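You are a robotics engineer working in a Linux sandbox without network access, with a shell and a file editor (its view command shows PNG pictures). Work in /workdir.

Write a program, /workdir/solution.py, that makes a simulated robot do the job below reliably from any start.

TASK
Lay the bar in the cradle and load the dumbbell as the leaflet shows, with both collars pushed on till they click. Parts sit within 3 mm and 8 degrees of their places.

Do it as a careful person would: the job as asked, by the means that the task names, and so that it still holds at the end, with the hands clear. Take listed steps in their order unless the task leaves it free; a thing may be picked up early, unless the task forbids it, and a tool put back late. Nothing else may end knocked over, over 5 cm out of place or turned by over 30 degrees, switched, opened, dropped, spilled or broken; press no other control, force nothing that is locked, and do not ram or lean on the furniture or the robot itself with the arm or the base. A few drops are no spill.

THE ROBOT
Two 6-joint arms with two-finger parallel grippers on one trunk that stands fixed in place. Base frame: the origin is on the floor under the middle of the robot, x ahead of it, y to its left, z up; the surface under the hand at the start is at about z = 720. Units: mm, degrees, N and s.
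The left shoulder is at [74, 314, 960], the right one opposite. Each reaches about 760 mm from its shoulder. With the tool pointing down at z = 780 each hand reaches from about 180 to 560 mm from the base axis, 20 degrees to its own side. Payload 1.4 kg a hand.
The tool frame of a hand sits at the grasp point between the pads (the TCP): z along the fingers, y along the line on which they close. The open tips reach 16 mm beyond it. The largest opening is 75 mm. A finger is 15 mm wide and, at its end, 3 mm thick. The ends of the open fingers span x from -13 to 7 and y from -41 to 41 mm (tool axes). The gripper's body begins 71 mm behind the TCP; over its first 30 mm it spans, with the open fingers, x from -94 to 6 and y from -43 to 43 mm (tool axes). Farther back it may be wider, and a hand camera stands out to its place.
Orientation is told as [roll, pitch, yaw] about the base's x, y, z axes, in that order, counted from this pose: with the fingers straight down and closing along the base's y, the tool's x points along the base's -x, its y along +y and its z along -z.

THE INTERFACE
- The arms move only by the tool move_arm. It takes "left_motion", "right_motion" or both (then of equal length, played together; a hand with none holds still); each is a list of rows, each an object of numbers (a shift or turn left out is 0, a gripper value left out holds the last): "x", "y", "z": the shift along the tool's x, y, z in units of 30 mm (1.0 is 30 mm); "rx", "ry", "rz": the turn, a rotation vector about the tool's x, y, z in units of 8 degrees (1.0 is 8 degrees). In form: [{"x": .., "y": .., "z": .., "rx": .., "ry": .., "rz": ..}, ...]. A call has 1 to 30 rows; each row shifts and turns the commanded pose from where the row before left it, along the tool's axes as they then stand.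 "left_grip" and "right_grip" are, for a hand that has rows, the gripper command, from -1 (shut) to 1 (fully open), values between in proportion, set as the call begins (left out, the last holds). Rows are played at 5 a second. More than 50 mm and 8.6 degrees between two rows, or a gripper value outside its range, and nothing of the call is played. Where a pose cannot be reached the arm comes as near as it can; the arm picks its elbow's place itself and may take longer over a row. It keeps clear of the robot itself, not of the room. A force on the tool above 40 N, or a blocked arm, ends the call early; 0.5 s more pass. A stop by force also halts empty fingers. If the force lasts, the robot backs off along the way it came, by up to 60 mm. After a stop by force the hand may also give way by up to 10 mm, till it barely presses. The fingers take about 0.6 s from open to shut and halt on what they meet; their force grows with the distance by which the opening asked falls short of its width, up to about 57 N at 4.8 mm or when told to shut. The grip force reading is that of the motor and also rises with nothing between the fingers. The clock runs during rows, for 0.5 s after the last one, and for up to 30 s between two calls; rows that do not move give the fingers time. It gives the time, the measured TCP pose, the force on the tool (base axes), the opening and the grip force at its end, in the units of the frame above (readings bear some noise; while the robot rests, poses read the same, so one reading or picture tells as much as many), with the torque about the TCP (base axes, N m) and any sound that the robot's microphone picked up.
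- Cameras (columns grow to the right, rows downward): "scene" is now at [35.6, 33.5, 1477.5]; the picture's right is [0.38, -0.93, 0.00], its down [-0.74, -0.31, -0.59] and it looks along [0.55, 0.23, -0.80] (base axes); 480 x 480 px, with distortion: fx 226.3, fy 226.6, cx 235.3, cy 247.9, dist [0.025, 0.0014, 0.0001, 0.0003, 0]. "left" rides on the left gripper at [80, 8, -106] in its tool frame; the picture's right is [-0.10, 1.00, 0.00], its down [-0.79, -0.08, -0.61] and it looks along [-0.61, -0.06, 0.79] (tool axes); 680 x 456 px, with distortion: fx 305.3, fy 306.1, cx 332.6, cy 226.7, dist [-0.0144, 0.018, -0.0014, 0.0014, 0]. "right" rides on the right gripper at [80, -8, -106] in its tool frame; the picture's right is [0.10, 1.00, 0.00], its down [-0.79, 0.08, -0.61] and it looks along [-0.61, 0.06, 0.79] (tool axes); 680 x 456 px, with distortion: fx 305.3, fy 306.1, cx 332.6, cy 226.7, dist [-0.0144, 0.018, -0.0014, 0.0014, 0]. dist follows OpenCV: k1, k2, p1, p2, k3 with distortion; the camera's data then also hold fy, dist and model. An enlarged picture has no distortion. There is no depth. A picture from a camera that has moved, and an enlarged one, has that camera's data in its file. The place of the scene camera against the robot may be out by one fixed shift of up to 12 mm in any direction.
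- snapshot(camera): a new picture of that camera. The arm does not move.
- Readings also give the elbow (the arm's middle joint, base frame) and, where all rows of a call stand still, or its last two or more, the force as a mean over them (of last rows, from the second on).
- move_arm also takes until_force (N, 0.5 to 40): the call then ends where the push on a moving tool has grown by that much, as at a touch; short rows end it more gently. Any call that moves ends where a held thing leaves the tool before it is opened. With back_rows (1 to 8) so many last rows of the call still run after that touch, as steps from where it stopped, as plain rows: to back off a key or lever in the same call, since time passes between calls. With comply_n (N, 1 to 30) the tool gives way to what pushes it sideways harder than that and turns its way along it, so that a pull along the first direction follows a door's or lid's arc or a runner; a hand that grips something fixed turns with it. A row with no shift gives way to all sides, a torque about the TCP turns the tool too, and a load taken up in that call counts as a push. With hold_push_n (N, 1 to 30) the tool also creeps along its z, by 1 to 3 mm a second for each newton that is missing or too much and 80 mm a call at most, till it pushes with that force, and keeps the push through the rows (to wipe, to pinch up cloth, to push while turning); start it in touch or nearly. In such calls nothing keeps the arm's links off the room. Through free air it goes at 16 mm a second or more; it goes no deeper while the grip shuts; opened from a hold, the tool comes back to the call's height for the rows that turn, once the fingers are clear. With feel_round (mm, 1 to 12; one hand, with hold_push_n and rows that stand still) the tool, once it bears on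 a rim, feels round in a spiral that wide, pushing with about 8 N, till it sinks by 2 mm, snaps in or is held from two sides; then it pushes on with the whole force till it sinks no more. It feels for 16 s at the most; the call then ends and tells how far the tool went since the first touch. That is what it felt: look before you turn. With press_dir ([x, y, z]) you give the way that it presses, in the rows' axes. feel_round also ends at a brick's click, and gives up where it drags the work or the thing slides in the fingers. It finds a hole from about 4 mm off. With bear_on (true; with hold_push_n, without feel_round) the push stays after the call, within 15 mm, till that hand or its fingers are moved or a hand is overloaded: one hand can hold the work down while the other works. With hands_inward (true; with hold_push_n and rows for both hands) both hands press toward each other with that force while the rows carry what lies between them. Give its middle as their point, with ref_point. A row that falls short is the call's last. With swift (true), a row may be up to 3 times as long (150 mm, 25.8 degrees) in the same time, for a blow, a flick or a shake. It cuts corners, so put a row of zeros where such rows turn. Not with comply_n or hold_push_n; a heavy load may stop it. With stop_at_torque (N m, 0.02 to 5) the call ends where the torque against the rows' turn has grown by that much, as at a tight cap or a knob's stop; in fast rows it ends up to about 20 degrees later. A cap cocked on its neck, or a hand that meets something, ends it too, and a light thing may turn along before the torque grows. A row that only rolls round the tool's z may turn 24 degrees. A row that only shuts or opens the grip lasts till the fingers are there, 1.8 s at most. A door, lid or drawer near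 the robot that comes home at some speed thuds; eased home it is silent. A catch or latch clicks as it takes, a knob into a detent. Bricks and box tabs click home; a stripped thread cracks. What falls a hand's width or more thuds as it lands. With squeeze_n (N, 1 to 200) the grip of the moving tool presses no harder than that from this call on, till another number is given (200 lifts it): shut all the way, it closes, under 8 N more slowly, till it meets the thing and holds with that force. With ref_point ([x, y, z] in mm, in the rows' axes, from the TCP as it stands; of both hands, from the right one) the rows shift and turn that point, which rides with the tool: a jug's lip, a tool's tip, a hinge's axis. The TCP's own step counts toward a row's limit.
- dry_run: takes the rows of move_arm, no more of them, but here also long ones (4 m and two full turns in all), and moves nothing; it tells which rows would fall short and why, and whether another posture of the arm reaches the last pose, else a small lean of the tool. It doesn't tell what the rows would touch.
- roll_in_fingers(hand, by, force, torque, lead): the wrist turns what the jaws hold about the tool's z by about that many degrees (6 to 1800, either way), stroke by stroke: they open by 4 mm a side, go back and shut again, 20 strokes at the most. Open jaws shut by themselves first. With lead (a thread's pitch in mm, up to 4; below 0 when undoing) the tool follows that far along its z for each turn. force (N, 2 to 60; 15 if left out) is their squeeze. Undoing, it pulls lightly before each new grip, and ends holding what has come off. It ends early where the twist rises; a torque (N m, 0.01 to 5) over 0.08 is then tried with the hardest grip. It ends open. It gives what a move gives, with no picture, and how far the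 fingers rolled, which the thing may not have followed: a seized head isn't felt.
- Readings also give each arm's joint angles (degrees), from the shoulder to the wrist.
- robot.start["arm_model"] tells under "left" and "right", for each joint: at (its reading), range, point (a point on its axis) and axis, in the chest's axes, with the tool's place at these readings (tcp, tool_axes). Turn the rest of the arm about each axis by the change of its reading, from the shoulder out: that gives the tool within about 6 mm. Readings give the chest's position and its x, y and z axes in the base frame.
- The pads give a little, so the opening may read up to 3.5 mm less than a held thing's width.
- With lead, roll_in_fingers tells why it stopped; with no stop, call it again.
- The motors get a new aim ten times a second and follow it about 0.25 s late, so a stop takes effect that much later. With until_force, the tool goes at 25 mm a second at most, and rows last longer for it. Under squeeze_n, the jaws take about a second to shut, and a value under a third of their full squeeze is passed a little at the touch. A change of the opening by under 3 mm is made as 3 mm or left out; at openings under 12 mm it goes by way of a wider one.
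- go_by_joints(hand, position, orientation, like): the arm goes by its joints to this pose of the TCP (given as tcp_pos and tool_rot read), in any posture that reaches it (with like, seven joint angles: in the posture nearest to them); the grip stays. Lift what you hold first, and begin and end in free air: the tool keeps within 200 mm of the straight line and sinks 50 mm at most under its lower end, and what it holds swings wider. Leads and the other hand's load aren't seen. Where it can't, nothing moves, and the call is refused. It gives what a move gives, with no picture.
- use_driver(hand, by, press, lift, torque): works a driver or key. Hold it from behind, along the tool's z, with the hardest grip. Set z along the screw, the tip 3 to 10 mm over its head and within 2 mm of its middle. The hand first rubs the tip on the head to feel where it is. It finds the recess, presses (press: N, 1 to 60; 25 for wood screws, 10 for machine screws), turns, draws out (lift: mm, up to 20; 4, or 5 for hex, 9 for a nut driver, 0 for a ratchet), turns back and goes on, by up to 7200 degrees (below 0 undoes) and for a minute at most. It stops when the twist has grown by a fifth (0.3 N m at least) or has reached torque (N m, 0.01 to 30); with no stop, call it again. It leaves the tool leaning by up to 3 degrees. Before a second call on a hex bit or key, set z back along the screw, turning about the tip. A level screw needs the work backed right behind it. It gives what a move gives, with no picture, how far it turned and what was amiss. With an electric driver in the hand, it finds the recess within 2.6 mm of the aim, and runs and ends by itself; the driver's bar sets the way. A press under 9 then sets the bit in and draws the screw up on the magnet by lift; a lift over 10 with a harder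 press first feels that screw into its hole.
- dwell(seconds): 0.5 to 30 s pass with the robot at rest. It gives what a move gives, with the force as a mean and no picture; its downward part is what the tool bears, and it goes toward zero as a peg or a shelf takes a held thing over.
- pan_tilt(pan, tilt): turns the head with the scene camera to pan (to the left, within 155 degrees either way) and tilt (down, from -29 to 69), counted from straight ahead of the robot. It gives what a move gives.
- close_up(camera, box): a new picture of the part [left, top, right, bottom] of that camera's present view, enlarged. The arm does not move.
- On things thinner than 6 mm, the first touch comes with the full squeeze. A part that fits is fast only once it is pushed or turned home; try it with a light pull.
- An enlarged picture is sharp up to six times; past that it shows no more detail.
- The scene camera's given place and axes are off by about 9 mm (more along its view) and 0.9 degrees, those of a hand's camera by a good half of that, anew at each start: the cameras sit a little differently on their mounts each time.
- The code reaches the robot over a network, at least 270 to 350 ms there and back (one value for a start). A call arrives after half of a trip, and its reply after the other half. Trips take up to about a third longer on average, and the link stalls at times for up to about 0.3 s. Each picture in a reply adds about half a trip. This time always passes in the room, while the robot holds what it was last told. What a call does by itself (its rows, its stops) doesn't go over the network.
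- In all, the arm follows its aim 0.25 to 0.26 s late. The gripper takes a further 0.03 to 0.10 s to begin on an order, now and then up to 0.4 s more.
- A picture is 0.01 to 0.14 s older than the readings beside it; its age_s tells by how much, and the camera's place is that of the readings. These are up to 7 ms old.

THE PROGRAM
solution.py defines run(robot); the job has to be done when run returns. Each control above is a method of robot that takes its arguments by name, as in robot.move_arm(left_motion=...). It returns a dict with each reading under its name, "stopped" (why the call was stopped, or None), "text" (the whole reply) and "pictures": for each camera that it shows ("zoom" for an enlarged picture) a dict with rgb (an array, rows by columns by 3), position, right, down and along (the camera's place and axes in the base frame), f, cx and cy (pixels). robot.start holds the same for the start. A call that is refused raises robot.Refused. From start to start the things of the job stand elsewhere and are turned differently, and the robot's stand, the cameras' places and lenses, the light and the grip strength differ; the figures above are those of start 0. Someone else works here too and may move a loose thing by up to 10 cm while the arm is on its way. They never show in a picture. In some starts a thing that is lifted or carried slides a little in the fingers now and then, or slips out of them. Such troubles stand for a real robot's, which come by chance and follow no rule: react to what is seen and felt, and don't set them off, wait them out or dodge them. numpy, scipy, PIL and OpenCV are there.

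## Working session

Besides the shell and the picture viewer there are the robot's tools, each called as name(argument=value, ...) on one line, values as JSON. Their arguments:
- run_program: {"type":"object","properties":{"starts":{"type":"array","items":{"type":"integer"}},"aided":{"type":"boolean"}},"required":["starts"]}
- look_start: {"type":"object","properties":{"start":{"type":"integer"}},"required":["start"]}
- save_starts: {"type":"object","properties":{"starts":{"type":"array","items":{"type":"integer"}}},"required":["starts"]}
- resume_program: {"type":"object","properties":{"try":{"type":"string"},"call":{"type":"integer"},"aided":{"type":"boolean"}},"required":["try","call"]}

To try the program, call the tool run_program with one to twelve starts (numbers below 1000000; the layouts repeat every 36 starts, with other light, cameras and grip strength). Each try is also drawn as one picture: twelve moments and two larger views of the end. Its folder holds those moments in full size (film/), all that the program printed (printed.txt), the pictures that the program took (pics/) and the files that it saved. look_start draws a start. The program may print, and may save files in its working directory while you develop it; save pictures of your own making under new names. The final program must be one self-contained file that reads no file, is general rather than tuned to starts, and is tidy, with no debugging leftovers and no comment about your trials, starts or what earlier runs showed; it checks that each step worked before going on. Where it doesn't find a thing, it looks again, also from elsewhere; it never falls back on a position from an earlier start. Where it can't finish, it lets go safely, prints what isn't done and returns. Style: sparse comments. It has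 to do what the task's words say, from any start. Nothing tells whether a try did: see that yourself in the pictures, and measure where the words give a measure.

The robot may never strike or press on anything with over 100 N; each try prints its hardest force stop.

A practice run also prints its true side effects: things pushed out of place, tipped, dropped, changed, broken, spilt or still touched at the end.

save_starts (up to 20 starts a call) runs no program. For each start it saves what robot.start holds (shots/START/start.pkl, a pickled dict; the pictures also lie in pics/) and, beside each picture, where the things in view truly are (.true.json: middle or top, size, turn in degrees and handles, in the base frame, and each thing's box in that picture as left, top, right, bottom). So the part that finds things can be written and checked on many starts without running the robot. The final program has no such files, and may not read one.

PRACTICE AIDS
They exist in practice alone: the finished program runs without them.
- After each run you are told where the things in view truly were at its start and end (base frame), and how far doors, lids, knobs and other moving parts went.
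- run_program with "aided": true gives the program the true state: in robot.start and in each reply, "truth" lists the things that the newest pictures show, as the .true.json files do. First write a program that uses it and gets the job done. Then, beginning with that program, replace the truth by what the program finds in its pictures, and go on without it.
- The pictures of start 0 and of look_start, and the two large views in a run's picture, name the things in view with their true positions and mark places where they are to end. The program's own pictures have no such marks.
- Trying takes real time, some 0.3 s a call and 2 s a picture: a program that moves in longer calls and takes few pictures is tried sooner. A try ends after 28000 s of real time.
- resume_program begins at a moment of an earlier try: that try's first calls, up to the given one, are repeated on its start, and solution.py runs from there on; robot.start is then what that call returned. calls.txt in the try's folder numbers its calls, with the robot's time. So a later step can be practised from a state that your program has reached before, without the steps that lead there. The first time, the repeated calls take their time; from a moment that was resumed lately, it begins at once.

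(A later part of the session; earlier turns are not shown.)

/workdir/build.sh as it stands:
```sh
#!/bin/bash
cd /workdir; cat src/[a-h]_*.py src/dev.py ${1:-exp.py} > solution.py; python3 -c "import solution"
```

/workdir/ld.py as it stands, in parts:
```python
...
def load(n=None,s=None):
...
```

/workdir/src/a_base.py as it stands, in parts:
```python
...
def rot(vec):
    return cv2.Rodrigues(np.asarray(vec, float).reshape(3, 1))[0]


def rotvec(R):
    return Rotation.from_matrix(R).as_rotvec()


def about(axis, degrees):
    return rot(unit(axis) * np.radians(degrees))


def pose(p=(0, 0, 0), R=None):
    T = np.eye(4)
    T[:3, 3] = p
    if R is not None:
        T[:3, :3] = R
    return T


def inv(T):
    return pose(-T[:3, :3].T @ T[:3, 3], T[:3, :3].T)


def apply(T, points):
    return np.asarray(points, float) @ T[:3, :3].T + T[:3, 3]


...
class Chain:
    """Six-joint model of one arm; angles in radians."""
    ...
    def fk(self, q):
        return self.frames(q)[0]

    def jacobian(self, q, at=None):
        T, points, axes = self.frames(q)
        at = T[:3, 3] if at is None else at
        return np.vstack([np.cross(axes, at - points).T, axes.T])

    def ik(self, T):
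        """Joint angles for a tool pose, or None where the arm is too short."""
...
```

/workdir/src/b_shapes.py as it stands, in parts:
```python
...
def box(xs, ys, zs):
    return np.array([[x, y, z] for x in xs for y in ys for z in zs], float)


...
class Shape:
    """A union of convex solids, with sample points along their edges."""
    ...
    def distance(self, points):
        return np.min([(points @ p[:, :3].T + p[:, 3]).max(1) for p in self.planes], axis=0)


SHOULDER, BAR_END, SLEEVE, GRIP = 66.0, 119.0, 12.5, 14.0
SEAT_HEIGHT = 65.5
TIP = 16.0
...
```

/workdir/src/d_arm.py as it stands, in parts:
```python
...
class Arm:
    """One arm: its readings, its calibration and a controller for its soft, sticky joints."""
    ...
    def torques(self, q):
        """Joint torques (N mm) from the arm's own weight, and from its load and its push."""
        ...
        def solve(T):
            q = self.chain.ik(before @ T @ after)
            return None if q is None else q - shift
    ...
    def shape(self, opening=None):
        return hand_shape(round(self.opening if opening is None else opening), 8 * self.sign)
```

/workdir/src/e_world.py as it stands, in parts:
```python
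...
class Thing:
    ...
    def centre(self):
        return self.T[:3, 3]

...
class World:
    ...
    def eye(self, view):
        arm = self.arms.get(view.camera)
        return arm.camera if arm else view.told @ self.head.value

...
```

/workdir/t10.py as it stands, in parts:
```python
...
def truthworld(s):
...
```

```bash
cd /workdir && cat > t14.py <<'EOF'
from ld import *; import solution as S, types
from scipy.spatial.transform import Rotation
def fuse(ch,r,side):
    qr=np.radians(r[side+'_joint angles'])[[0,1,3,4,5,6]]
    T=S.pose(r[side+'_tcp_pos'],Rotation.from_euler('xyz',r[side+'_tool_rot'],degrees=True).as_matrix()@S.DOWN)
    F=ch.fk(qr); w=np.r_[[1/0.1]*3,[1/np.radians(.04)]*3]
    A=np.vstack([ch.jacobian(qr)*w[:,None],np.eye(6)/np.radians(.035)])
    b=np.r_[np.r_[T[:3,3]-F[:3,3],S.rotvec(T[:3,:3]@F[:3,:3].T)]*w,np.zeros(6)]
    return qr+np.linalg.lstsq(A,b,rcond=None)[0]
def series(n,s,side='left'):
    log,_=load(n,s); ch=S.Chain(log[0][2],side); cmd=ch.tool; out=[]; q=fuse(ch,log[0][2],side); k=0
    for i,e in enumerate(log[1:]):
        if e[0]=='note':
            if e[1]=='follow' and out and e[2]['side']==side: out[-1]['held']=e[2]['held']
            continue
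        k+=1
        r=e[2]
        if e[0]=='go_by_joints' and e[1]['hand']==side:
            cmd=S.pose(e[1]['position'],Rotation.from_euler('xyz',e[1]['orientation'],degrees=True).as_matrix()@S.DOWN); q=fuse(ch,r,side)
        if e[0]=='move_arm' and side+'_motion' in e[1]:
            path=[ch.ik(cmd)]
            for row in e[1][side+'_motion']:
                cmd=cmd@S.pose(np.array([row[k] for k in 'xyz'])*30,S.rot(np.radians([row[k]*8 for k in('rx','ry','rz')]))); path.append(ch.ik(cmd))
            q1=fuse(ch,r,side)
            if r['stopped']: cmd=ch.fk(q1)
            out.append(dict(n=k,path=np.array([p if p is not None else np.full(6,np.nan) for p in path]),q0=q,q=q1,held=None,stop=r['stopped'],opening=r[side+'_opening'],F=np.r_[r[side+'_force'],np.array(r[side+'_ft_torque'])*1000])); q=q1
    return ch,out
def tq(ch,q,held):
    at={'bar':4,'blue plate':40,'yellow plate':32,'collar':9,None:0}[held]
    a=types.SimpleNamespace(chain=ch,held=types.SimpleNamespace(block=types.SimpleNamespace(value=S.pose([0,0,at]))),bears=1.0 if held else 0,push=np.zeros(3))
    o,l=S.Arm.torques(a,q); return o/1000,l/1000
if __name__=='__main__':
  for n,s in ((10,11),(13,13),(13,30),(14,10),(7,10)):
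    ch,out=series(n,s); print(n,s)
    for j in range(6):
        X=[];Y=[]
        for o in out:
            if o['stop'] or (o['held'] and ch.fk(o['q'])[2,3]<815): continue
            p=np.degrees(o['path'][:,j]); q=np.degrees(o['q'][j]); q0=np.degrees(o['q0'][j])
            if n==14:
                if len(p) not in (9,11): continue
                p=p[:-1]
            elif abs(q-q0)<0.8: continue
            d=np.diff(p); d=d[abs(d)>0.01]
            if not len(d): continue
            w=np.sign(d[-1]); own,l=tq(ch,o['q'],o['held'])
            X.append([1,own[j],l[j]*(o['held']=='bar'),l[j]*(o['held']=='blue plate'),w,w*abs(own[j]+5*l[j])]); Y.append(p[-1]-q)
        X=np.array(X);Y=np.array(Y); wt=np.ones(len(Y))
        for _ in range(10):
            c=np.linalg.solve(X.T@(X*wt[:,None])+np.diag([.05,.01,1e-5,1e-5,.001,.01]),X.T@(Y*wt)); r=Y-X@c; wt=1/(1+(r/0.2)**2)
        print('  j',j+1,len(Y),c.round(3),'res',np.percentile(abs(r),[50,80,95]).round(2),'own',X[:,1].mean().round(2),X[:,1].std().round(2))
EOF
python3 t14.py
```

```text
10 11
  j 1 15 [0.06 0.   0.   0.   0.26 0.  ] res [0.06 0.43 0.56] own 0.0 0.0
  j 2 26 [ 0.41 -0.07 -4.02 -3.64  0.64  0.07] res [0.1  0.18 0.55] own 9.99 1.92
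  j 3 26 [-0.01 -0.04 -2.88 -2.41  0.45  0.09] res [0.2  0.46 0.79] own 5.13 0.45
  j 4 30 [ -0.27   0.01  -8.53 -20.39   0.48   0.08] res [0.21 0.71 1.31] own 0.34 0.31
  j 5 14 [  0.03  -1.51 -43.58 -39.33   0.5   -1.17] res [0.07 0.19 0.72] own -0.12 0.08
  j 6 12 [-0.03 -0.   -7.17 23.78  0.64  0.08] res [0.08 0.17 0.26] own 0.0 0.0
13 13
  j 1 11 [-0.03  0.    0.    0.    0.36  0.  ] res [0.1  0.55 1.97] own 0.0 0.0
  j 2 24 [-0.5   0.03 -3.97 -2.67 -0.56  0.19] res [0.12 0.21 0.24] own 11.3 1.7
  j 3 21 [ 0.66 -0.2  -6.   -3.4  -0.53  0.21] res [0.19 0.49 0.68] own 5.36 0.43
  j 4 25 [  0.07  -0.02 -31.48  -0.13   0.3    0.65] res [0.19 0.38 1.07] own 0.43 0.28
  j 5 9 [  0.27  -0.89 -41.38  10.36   0.77  -2.24] res [0.06 0.69 4.36] own -0.06 0.06
  j 6 11 [ 0.05  0.    7.4  39.12  0.6   0.04] res [0.07 0.25 0.65] own -0.0 0.0
13 30
  j 1 16 [0.46 0.   0.   0.   0.86 0.  ] res [0.52 0.99 1.8 ] own 0.0 0.0
  j 2 26 [ 0.1  -0.02 -1.39 -4.22  0.41  0.09] res [0.08 0.22 0.9 ] own 10.79 2.01
  j 3 27 [-0.35 -0.   -6.59 -1.93  0.44  0.07] res [0.2  0.56 1.21] own 5.44 0.39
  j 4 30 [  0.1    0.02   5.44 -27.55   0.46   0.75] res [0.16 0.63 3.58] own 0.44 0.29
  j 5 17 [ -0.03  -1.82 -41.45 -44.69   0.66  -1.49] res [0.09 2.51 9.51] own -0.08 0.06
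  j 6 22 [ -0.01  -0.   -28.89  95.04   0.56   0.56] res [0.08 0.18 0.3 ] own -0.0 0.0
14 10
  j 1 32 [0.03 0.   0.   0.   0.42 0.  ] res [0.03 0.07 0.12] own 0.0 0.0
  j 2 32 [ 0.05 -0.03  0.    0.   -0.1   0.14] res [0.09 0.14 0.21] own 10.26 1.11
  j 3 32 [-0.29  0.05  0.    0.    0.75  0.01] res [0.14 0.21 0.24] own 5.63 0.1
  j 4 32 [-0.49  0.44  0.    0.    0.55  0.31] res [0.11 0.18 0.27] own 0.81 0.07
  j 5 32 [ 0.02 -0.1   0.    0.    0.77 -0.12] res [0.05 0.1  0.2 ] own -0.09 0.09
  j 6 32 [0.01 0.   0.   0.   0.54 0.  ] res [0.07 0.13 0.15] own -0.0 0.0
7 10
  j 1 15 [0.06 0.   0.   0.   0.34 0.  ] res [0.05 0.13 0.24] own 0.0 0.0
  j 2 25 [ 0.41 -0.11  0.    0.    0.76 -0.  ] res [0.34 0.66 1.7 ] own 9.37 2.38
  j 3 22 [ 0.23 -0.06  0.    0.   -2.37  0.57] res [0.34 0.5  0.92] own 5.26 0.42
  j 4 21 [-0.2   0.13  0.    0.    0.48  0.64] res [0.13 0.58 1.08] own 0.37 0.44
  j 5 8 [0.01 0.02 0.   0.   0.67 0.06] res [0.06 0.11 0.75] own -0.01 0.09
  j 6 15 [ 0.21  0.    0.    0.    0.56 -0.  ] res [0.1  0.23 0.75] own -0.0 0.0
```

```bash
cd /workdir && sed -i 's/^SEAT_HEIGHT = 65.5/SEAT_HEIGHT = 68.0/' src/b_shapes.py && ./build.sh && python3 show.py 13 13 0 70 l; python3 show.py 13 30 0 70 l; python3 show.py 10 11 0 45 l
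```

```text
13 LOOK cra80 bar82 | bar[-99.  36. -47.] e[-0.1  0.6  0.3]
15 LOOK cra89 bar79 | bar[-99.  36. -47.] e[0.  0.5 0. ]
19 LOOK cra86 bar77 | bar[-99.  36. -47.] e[ 0.1  0.2 -0.3]
26 LOOK cra81 bar92 | bar[-101.   35.   -7.] e[ 0.9  0.2 -0. ]
28 LOOK cra75 bar78 | bar[ 1. -1. 57.] e[-0.3  0.1 -1. ]
30 LOOK cra88 bar76 | bar[ 2. -1. 29.] e[-0.6 -0.5 -1.1]
38 LOOK cra92 bar75 | bar[0. 0. 0.] e[0.1 0.  0.1]
42 LOOK cra86 yel94 bar81 | bar[-1.  0.  0.] e[ 0.2 -0.5  0.3]
44 LOOK cra95 blu94 blu92 col42 bar80 | 
46 LOOK cra92 blu94 blu90 col52 bar84 | 
54 LOOK cra87 blu95 blu79 col67 bar75 | blu[-39. 178. -10.] e[ 0.8  0.8 -0.8]
58 LOOK cra91 blu94 blu90 col49 bar78 | blu[-40. 178.  33.] e[-0.   0.1 -0.5]
60 LOOK cra76 blu80 yel100 yel57 bar76 | blu[  17. -154.   21.] e[ 1.1  0.2 -0.4]
62 LOOK cra77 blu83 yel28 yel33 bar89 | yel[ -71. -144.  -21.] e[22.8 -4.6 -0.5] blu[  -5. -133.   -6.] e[ 2.   0.3 -0.8]
70 LOOK cra77 blu83 yel31 yel14 bar79 | bar[-1.  0.  0.] e[ 0.6 -0.7 -1. ] yel[ -71. -144.  -21.] e[22.8 -4.6 -0.5] blu[  -7. -127.   -8.] e[ 2.8  0.3 -0.2]
13 LOOK cra94 bar84 | bar[-240.  -35.  -47.] e[-1.3 -0.8 -2.6]
15 LOOK cra78 bar79 | bar[-240.  -35.  -47.] e[-2.3 -0.6 -1.3]
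24 LOOK bar80 | bar[-240.  -35.  -47.] e[-2.4 -0.2  0.5]
29 LOOK cra81 bar67 | bar[-239.  -38.   -2.] e[-1.3 -1.8  1. ]
31 LOOK cra88 bar57 | bar[ 2. -2. 63.] e[-0.7 -0.9 -0.1]
33 LOOK cra81 bar63 | bar[ 2. -1. 33.] e[-0.2 -2.1 -0.1]
42 LOOK cra85 bar41 | bar[ 1.  3. 12.] e[-0.7 -1.6  1.2]
46 LOOK cra91 bar68 | bar[-1.  3.  8.] e[-0.9  1.1  5.9]
48 LOOK cra82 blu92 blu93 col100 bar39 | 
50 LOOK cra80 blu96 blu93 col99 bar38 | 
56 LOOK cra65 blu92 blu94 col99 bar15 | blu[-53. 145. -10.] e[-0.1 -0.  -0.8]
65 LOOK cra86 blu94 blu87 col98 bar35 | blu[-54. 148.  29.] e[ 0.5 -1.   0.3]
67 LOOK cra90 blu91 bar39 | blu[   2. -150.    6.] e[ 1.7 -0.6 -1.1]
69 LOOK cra96 blu80 bar0 | blu[  -3. -131.  -11.] e[ 0.9 -0.7  0. ]
11 LOOK cra89 bar86 | bar[-97.  53. -47.] e[-0.7  0.4  1.1]
13 LOOK cra97 bar85 | bar[-97.  53. -47.] e[-0.5  0.4  1.3]
19 LOOK cra91 bar75 | bar[-97.  53. -47.] e[-0.3  0.1  0.6]
26 LOOK cra96 bar66 | bar[-95.  51.  -4.] e[ 0.8 -2.8  2. ]
28 LOOK cra85 yel98 bar61 | bar[ 2.  2. 68.] e[-0.  -3.7  1.5]
35 LOOK cra92 yel100 bar65 | bar[-2.  3. 31.] e[-0.  -2.8  1.4]
44 LOOK cra91 yel100 bar38 | bar[0. 3. 8.] e[-0.  -2.7  1.5]
```

```bash
cd /workdir && cat mont.py; python3 mont.py tmp/m.png 2 1.2 runs/010_start11/ov_035.jpg runs/013_start30/ov_033.jpg runs/013_start13/ov_062.jpg runs/013_start30/ov_067.jpg
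```

```text
import sys
from PIL import Image
def mont(files,out,cols=3,scale=1.0):
    ims=[Image.open(f).convert('RGB') for f in files]
    w=max(i.size[0] for i in ims);h=max(i.size[1] for i in ims)
    rows=(len(ims)+cols-1)//cols
    M=Image.new('RGB',(w*cols,h*rows))
    for k,i in enumerate(ims): M.paste(i,((k%cols)*w,(k//cols)*h))
    if scale!=1: M=M.resize((int(M.size[0]*scale),int(M.size[1]*scale)),Image.LANCZOS)
    M.save(out)
if __name__=='__main__':
    mont(sys.argv[4:],sys.argv[1],int(sys.argv[2]),float(sys.argv[3]))
```

View /workdir/tmp/m.png

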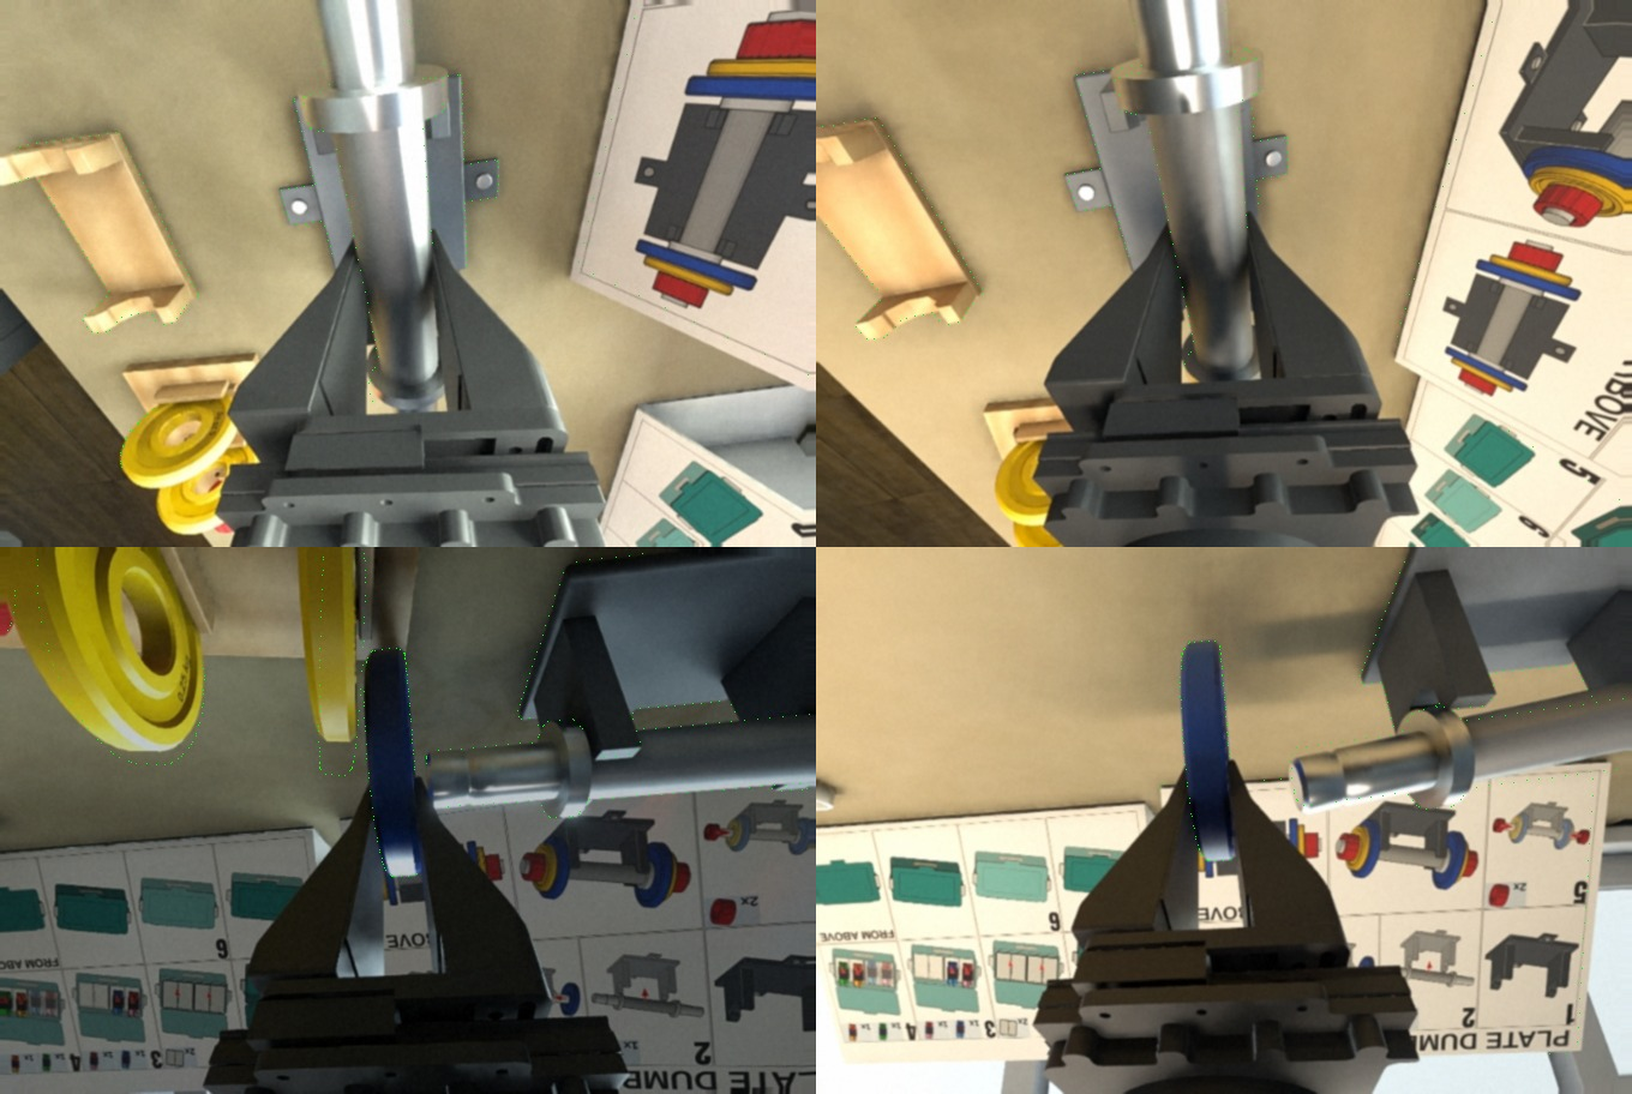

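```bash
cd /workdir && cat t10.py | head -40; python3 - <<'EOF'
import json
t=json.load(open('/workdir/shots/13/pics/000_scene.true.json'))
for x in (t if isinstance(t,list) else t['things']): print(x)
EOF
```

```text
import sys,time; from ld import *; import solution as S
def truthworld(s):
    st=pickle.load(open(f'shots/{s}/start.pkl','rb')); r=Fake([(0,0,st)]); w=S.World(r)
    tr=json.load(open(f'shots/{s}/pics/000_scene.true.json'))['things']
    Z=w.filter.rows(); C=S.spread(1,1)
    def put(t,x,yaw,z=None): t.put(S.pose([*x['centre'][:2],z or x['centre'][2]],S.about(S.EZ,yaw)),C,Z)
    for k,n in ((S.BLUE,'blue weight'),(S.YELLOW,'yellow weight'),(S.COLLAR,'red collar')):
        for t,x in zip(w.parts[k],sorted([x for x in tr if n in x['name']],key=lambda x:-x['centre'][1])): put(t,x,x['yaw'])
    x=[x for x in tr if x['name']=='dumbbell bar'][0]; put(w.bar,x,x['yaw']+90)
    x=[x for x in tr if x['name']=='bar rest'][0]; put(w.bar_rest,x,x['yaw']+90,720)
    c=np.round((np.array(x['centre'][:2])-[0,40])/50)*50+[170,40]
    c={24:(620,140),33:(570,240),35:(620,90)}.get(s,c)
    put(w.cradle,{'centre':c},0,720)
    return w
if __name__=='__main__':
  for s in range(36):
    w=truthworld(s); t0=time.time(); P={k[0]:S.Planner(w,a) for k,a in w.arms.items()}
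    pass
    B,Y,C=[w.parts[k] for k in (S.BLUE,S.YELLOW,S.COLLAR)]
    out=[]
    for a,t,e in (('l',w.bar,0),('l',B[1],-1),('l',B[0],1),('l',Y[0],1),('r',Y[1],-1),('l',C[0],1),('r',C[1],-1)):
        t.known=True
        p=S.Planner(w,P[a].arm); c,h,sg,ro=p.grasp(t,e); t.known=False
        out.append((f'{c:4.1f}' + (f' {h.at.round()} {h.along} {ro}' if t.kind is S.BAR else f' {h.at[0]:.0f}')) if h else '     -      ')
    print(s,w.cradle.centre[:2],' '.join(out),round(time.time()-t0,1))
{'name': 'dumbbell bar', 'centre': [471.0, 226.0, 741.0], 'size': [184.0, 42.0, 42.0], 'yaw': -87.0, 'tilt': 0, 'foot_top_z': [720.0, 762.0], 'box': [199, 248, 238, 261]}
{'name': 'blue weight plate', 'centre': [524.0, 428.0, 778.0], 'size': [96.0, 96.0, 14.0], 'yaw': 7.0, 'tilt': 90, 'foot_top_z': [726.0, 830.0], 'box': [176, 222, 186, 242]}
{'name': 'yellow weight plate', 'centre': [522.0, 41.0, 767.0], 'size': [74.0, 74.0, 11.0], 'yaw': 165.0, 'tilt': 90, 'foot_top_z': [727.0, 807.0], 'box': [256, 243, 265, 258]}
{'name': 'blue weight plate', 'centre': [531.0, 368.0, 778.0], 'size': [96.0, 96.0, 14.0], 'yaw': 7.0, 'tilt': 90, 'foot_top_z': [726.0, 830.0]}
{'name': 'yellow weight plate', 'centre': [506.0, -17.0, 767.0], 'size': [74.0, 74.0, 11.0], 'yaw': 165.0, 'tilt': 90, 'foot_top_z': [727.0, 807.0], 'box': [268, 249, 277, 264]}
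{'name': 'red collar', 'centre': [519.0, 488.0, 752.0], 'size': [44.0, 44.0, 22.0], 'yaw': 7.0, 'tilt': 90, 'foot_top_z': [728.0, 776.0], 'box': [167, 230, 175, 239]}
{'name': 'red collar', 'centre': [485.0, -73.0, 752.0], 'size': [44.0, 44.0, 22.0], 'yaw': -15.0, 'tilt': 90, 'foot_top_z': [728.0, 776.0]}
{'name': 'bar rest', 'centre': [399.0, 190.0, 737.0], 'size': [110.0, 52.0, 34.0], 'yaw': -90.0, 'tilt': 0, 'foot_top_z': [720.0, 754.0], 'box': [208, 261, 235, 279]}
{'name': 'plate rest', 'centre': [503.0, -16.0, 732.0], 'size': [176.0, 100.0, 25.0], 'yaw': -105.0, 'tilt': 0, 'foot_top_z': [720.0, 745.0], 'box': [249, 246, 290, 279]}
{'name': 'plate rest', 'centre': [528.0, 428.0, 735.0], 'size': [176.0, 100.0, 29.0], 'yaw': -83.0, 'tilt': 0, 'foot_top_z': [720.0, 749.0], 'box': [164, 229, 201, 249]}
{'name': 'orange wound rope', 'centre': [502.0, -250.0, 736.0], 'size': [57.0, 144.0, 33.0], 'yaw': -92.0, 'tilt': 0, 'foot_top_z': [720.0, 753.0], 'box': [322, 281, 331, 289]}
```

```bash
cd /workdir && python3 mont.py tmp/m.png 2 1.0 runs/013_start13/ov_060.jpg runs/013_start13/ov_058.jpg && cat > t15.py <<'EOF'
from t10 import *
for s in range(36):
    w=truthworld(s); tr=json.load(open(f'shots/{s}/pics/000_scene.true.json'))['things']
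    rests=[S.Shape([S.apply(S.pose([*x['centre'][:2],720],S.about(S.EZ,x['yaw'])),S.box((-88,88),(-50,50),(0,x['size'][2])))]) for x in tr if x['name']=='plate rest']
    out=[]
    for end in (-1,1):
        for k in (S.BLUE,):
            for off in (3,12,22):
                P=k.shape.points+w.cradle.centre+[0,end*(119+k.half+off),68]
                d=min(t.kind.shape.distance(S.apply(S.inv(t.T),P)).min() for t in sum(w.parts.values(),[]) if t.known and t is not w.parts[S.BLUE][1])
                out.append((round(d),round(min(r.distance(P).min() for r in rests))))
    if min(min(o) for o in out)<15: print(s,w.cradle.centre[:2],out)
EOF
python3 t15.py
```

```text
3 [570. 140.] [(85, 216), (76, 225), (67, 234), (49, 2), (41, 3), (31, 5)]
5 [470.  90.] [(78, 67), (76, 65), (73, 62), (20, 18), (15, 14), (10, 10)]
6 [520. 140.] [(59, 35), (50, 26), (40, 17), (22, 3), (13, 1), (4, -1)]
8 [520. 240.] [(21, 16), (21, 13), (24, 11), (110, 30), (102, 23), (93, 15)]
9 [520.  90.] [(14, 13), (15, 14), (19, 14), (118, 35), (109, 27), (99, 21)]
10 [520.  40.] [(-2, -5), (-5, -5), (-5, -5), (129, 47), (122, 43), (115, 43)]
12 [570. 140.] [(29, 13), (21, 8), (12, 3), (90, 84), (85, 78), (79, 73)]
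13 [570. 190.] [(8, -4), (-1, -5), (-5, -5), (94, 14), (85, 6), (75, -3)]
14 [470.  40.] [(53, 31), (44, 22), (34, 12), (46, -9), (38, -9), (28, -9)]
16 [470.  90.] [(23, 5), (14, -1), (4, -5), (144, 62), (135, 53), (125, 43)]
18 [470.  40.] [(83, 43), (78, 37), (72, 37), (77, 3), (69, -3), (60, -8)]
21 [570.  90.] [(54, 28), (45, 20), (36, 11), (61, -1), (53, -1), (43, -2)]
23 [520.  90.] [(76, 50), (67, 41), (58, 32), (80, 8), (72, 5), (63, 2)]
26 [570. 240.] [(20, 3), (11, 1), (2, 0), (129, 49), (121, 41), (113, 32)]
27 [520.  90.] [(48, 21), (42, 21), (35, 22), (61, -4), (54, -7), (45, -9)]
30 [570. 140.] [(86, 49), (81, 40), (75, 37), (64, -4), (55, -8), (46, -9)]
31 [470. 190.] [(102, 80), (93, 71), (83, 61), (87, 10), (79, 3), (70, -1)]
34 [570. 190.] [(-5, -4), (3, -4), (13, -4), (128, 54), (121, 53), (114, 53)]
```

View /workdir/tmp/m.png

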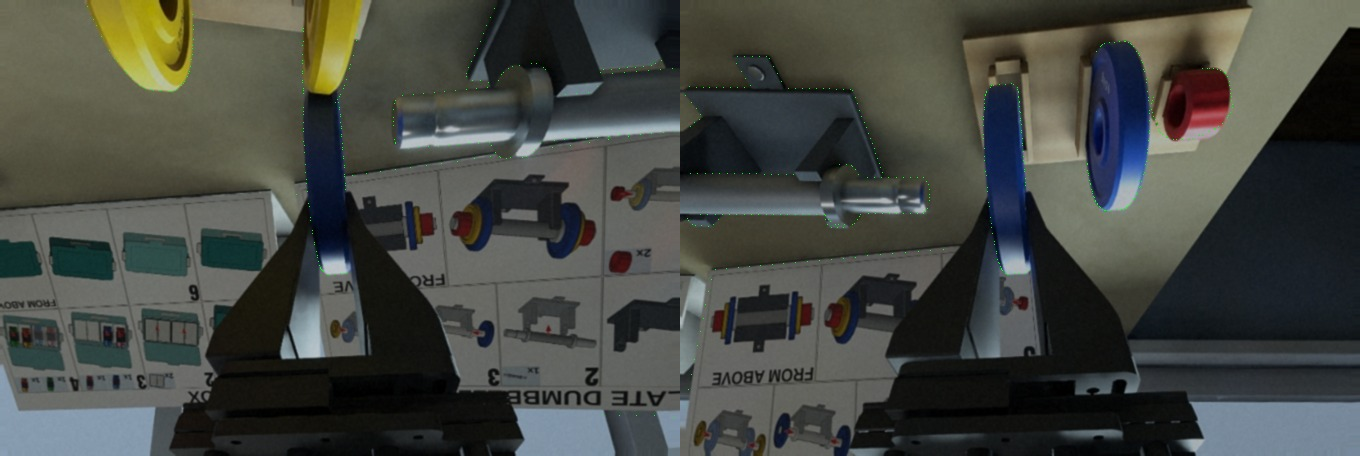

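```bash
cd /workdir && python3 - <<'EOF'
from ld import *
import cv2
ims=[]
for (n,s,k,b) in ((13,13,60,(385,50,585,170)),(13,30,67,(385,110,585,230)),(10,11,35,(215,10,415,130)),(13,30,33,(215,0,415,120))):
    log,pics=load(n,s); c=0
    for e in log[1:]:
        if e[0]!='note':
            c+=1
            if c==k: im=list(e[2]['pictures'].values())[0]['rgb']
    ims.append(cv2.resize(im[b[1]:b[3],b[0]:b[2],::-1],None,fx=3.5,fy=3.5,interpolation=cv2.INTER_CUBIC))
cv2.imwrite('tmp/m.png',np.vstack([np.hstack(ims[:2]),np.hstack(ims[2:])]))
EOF
```

```text
(no output)
```

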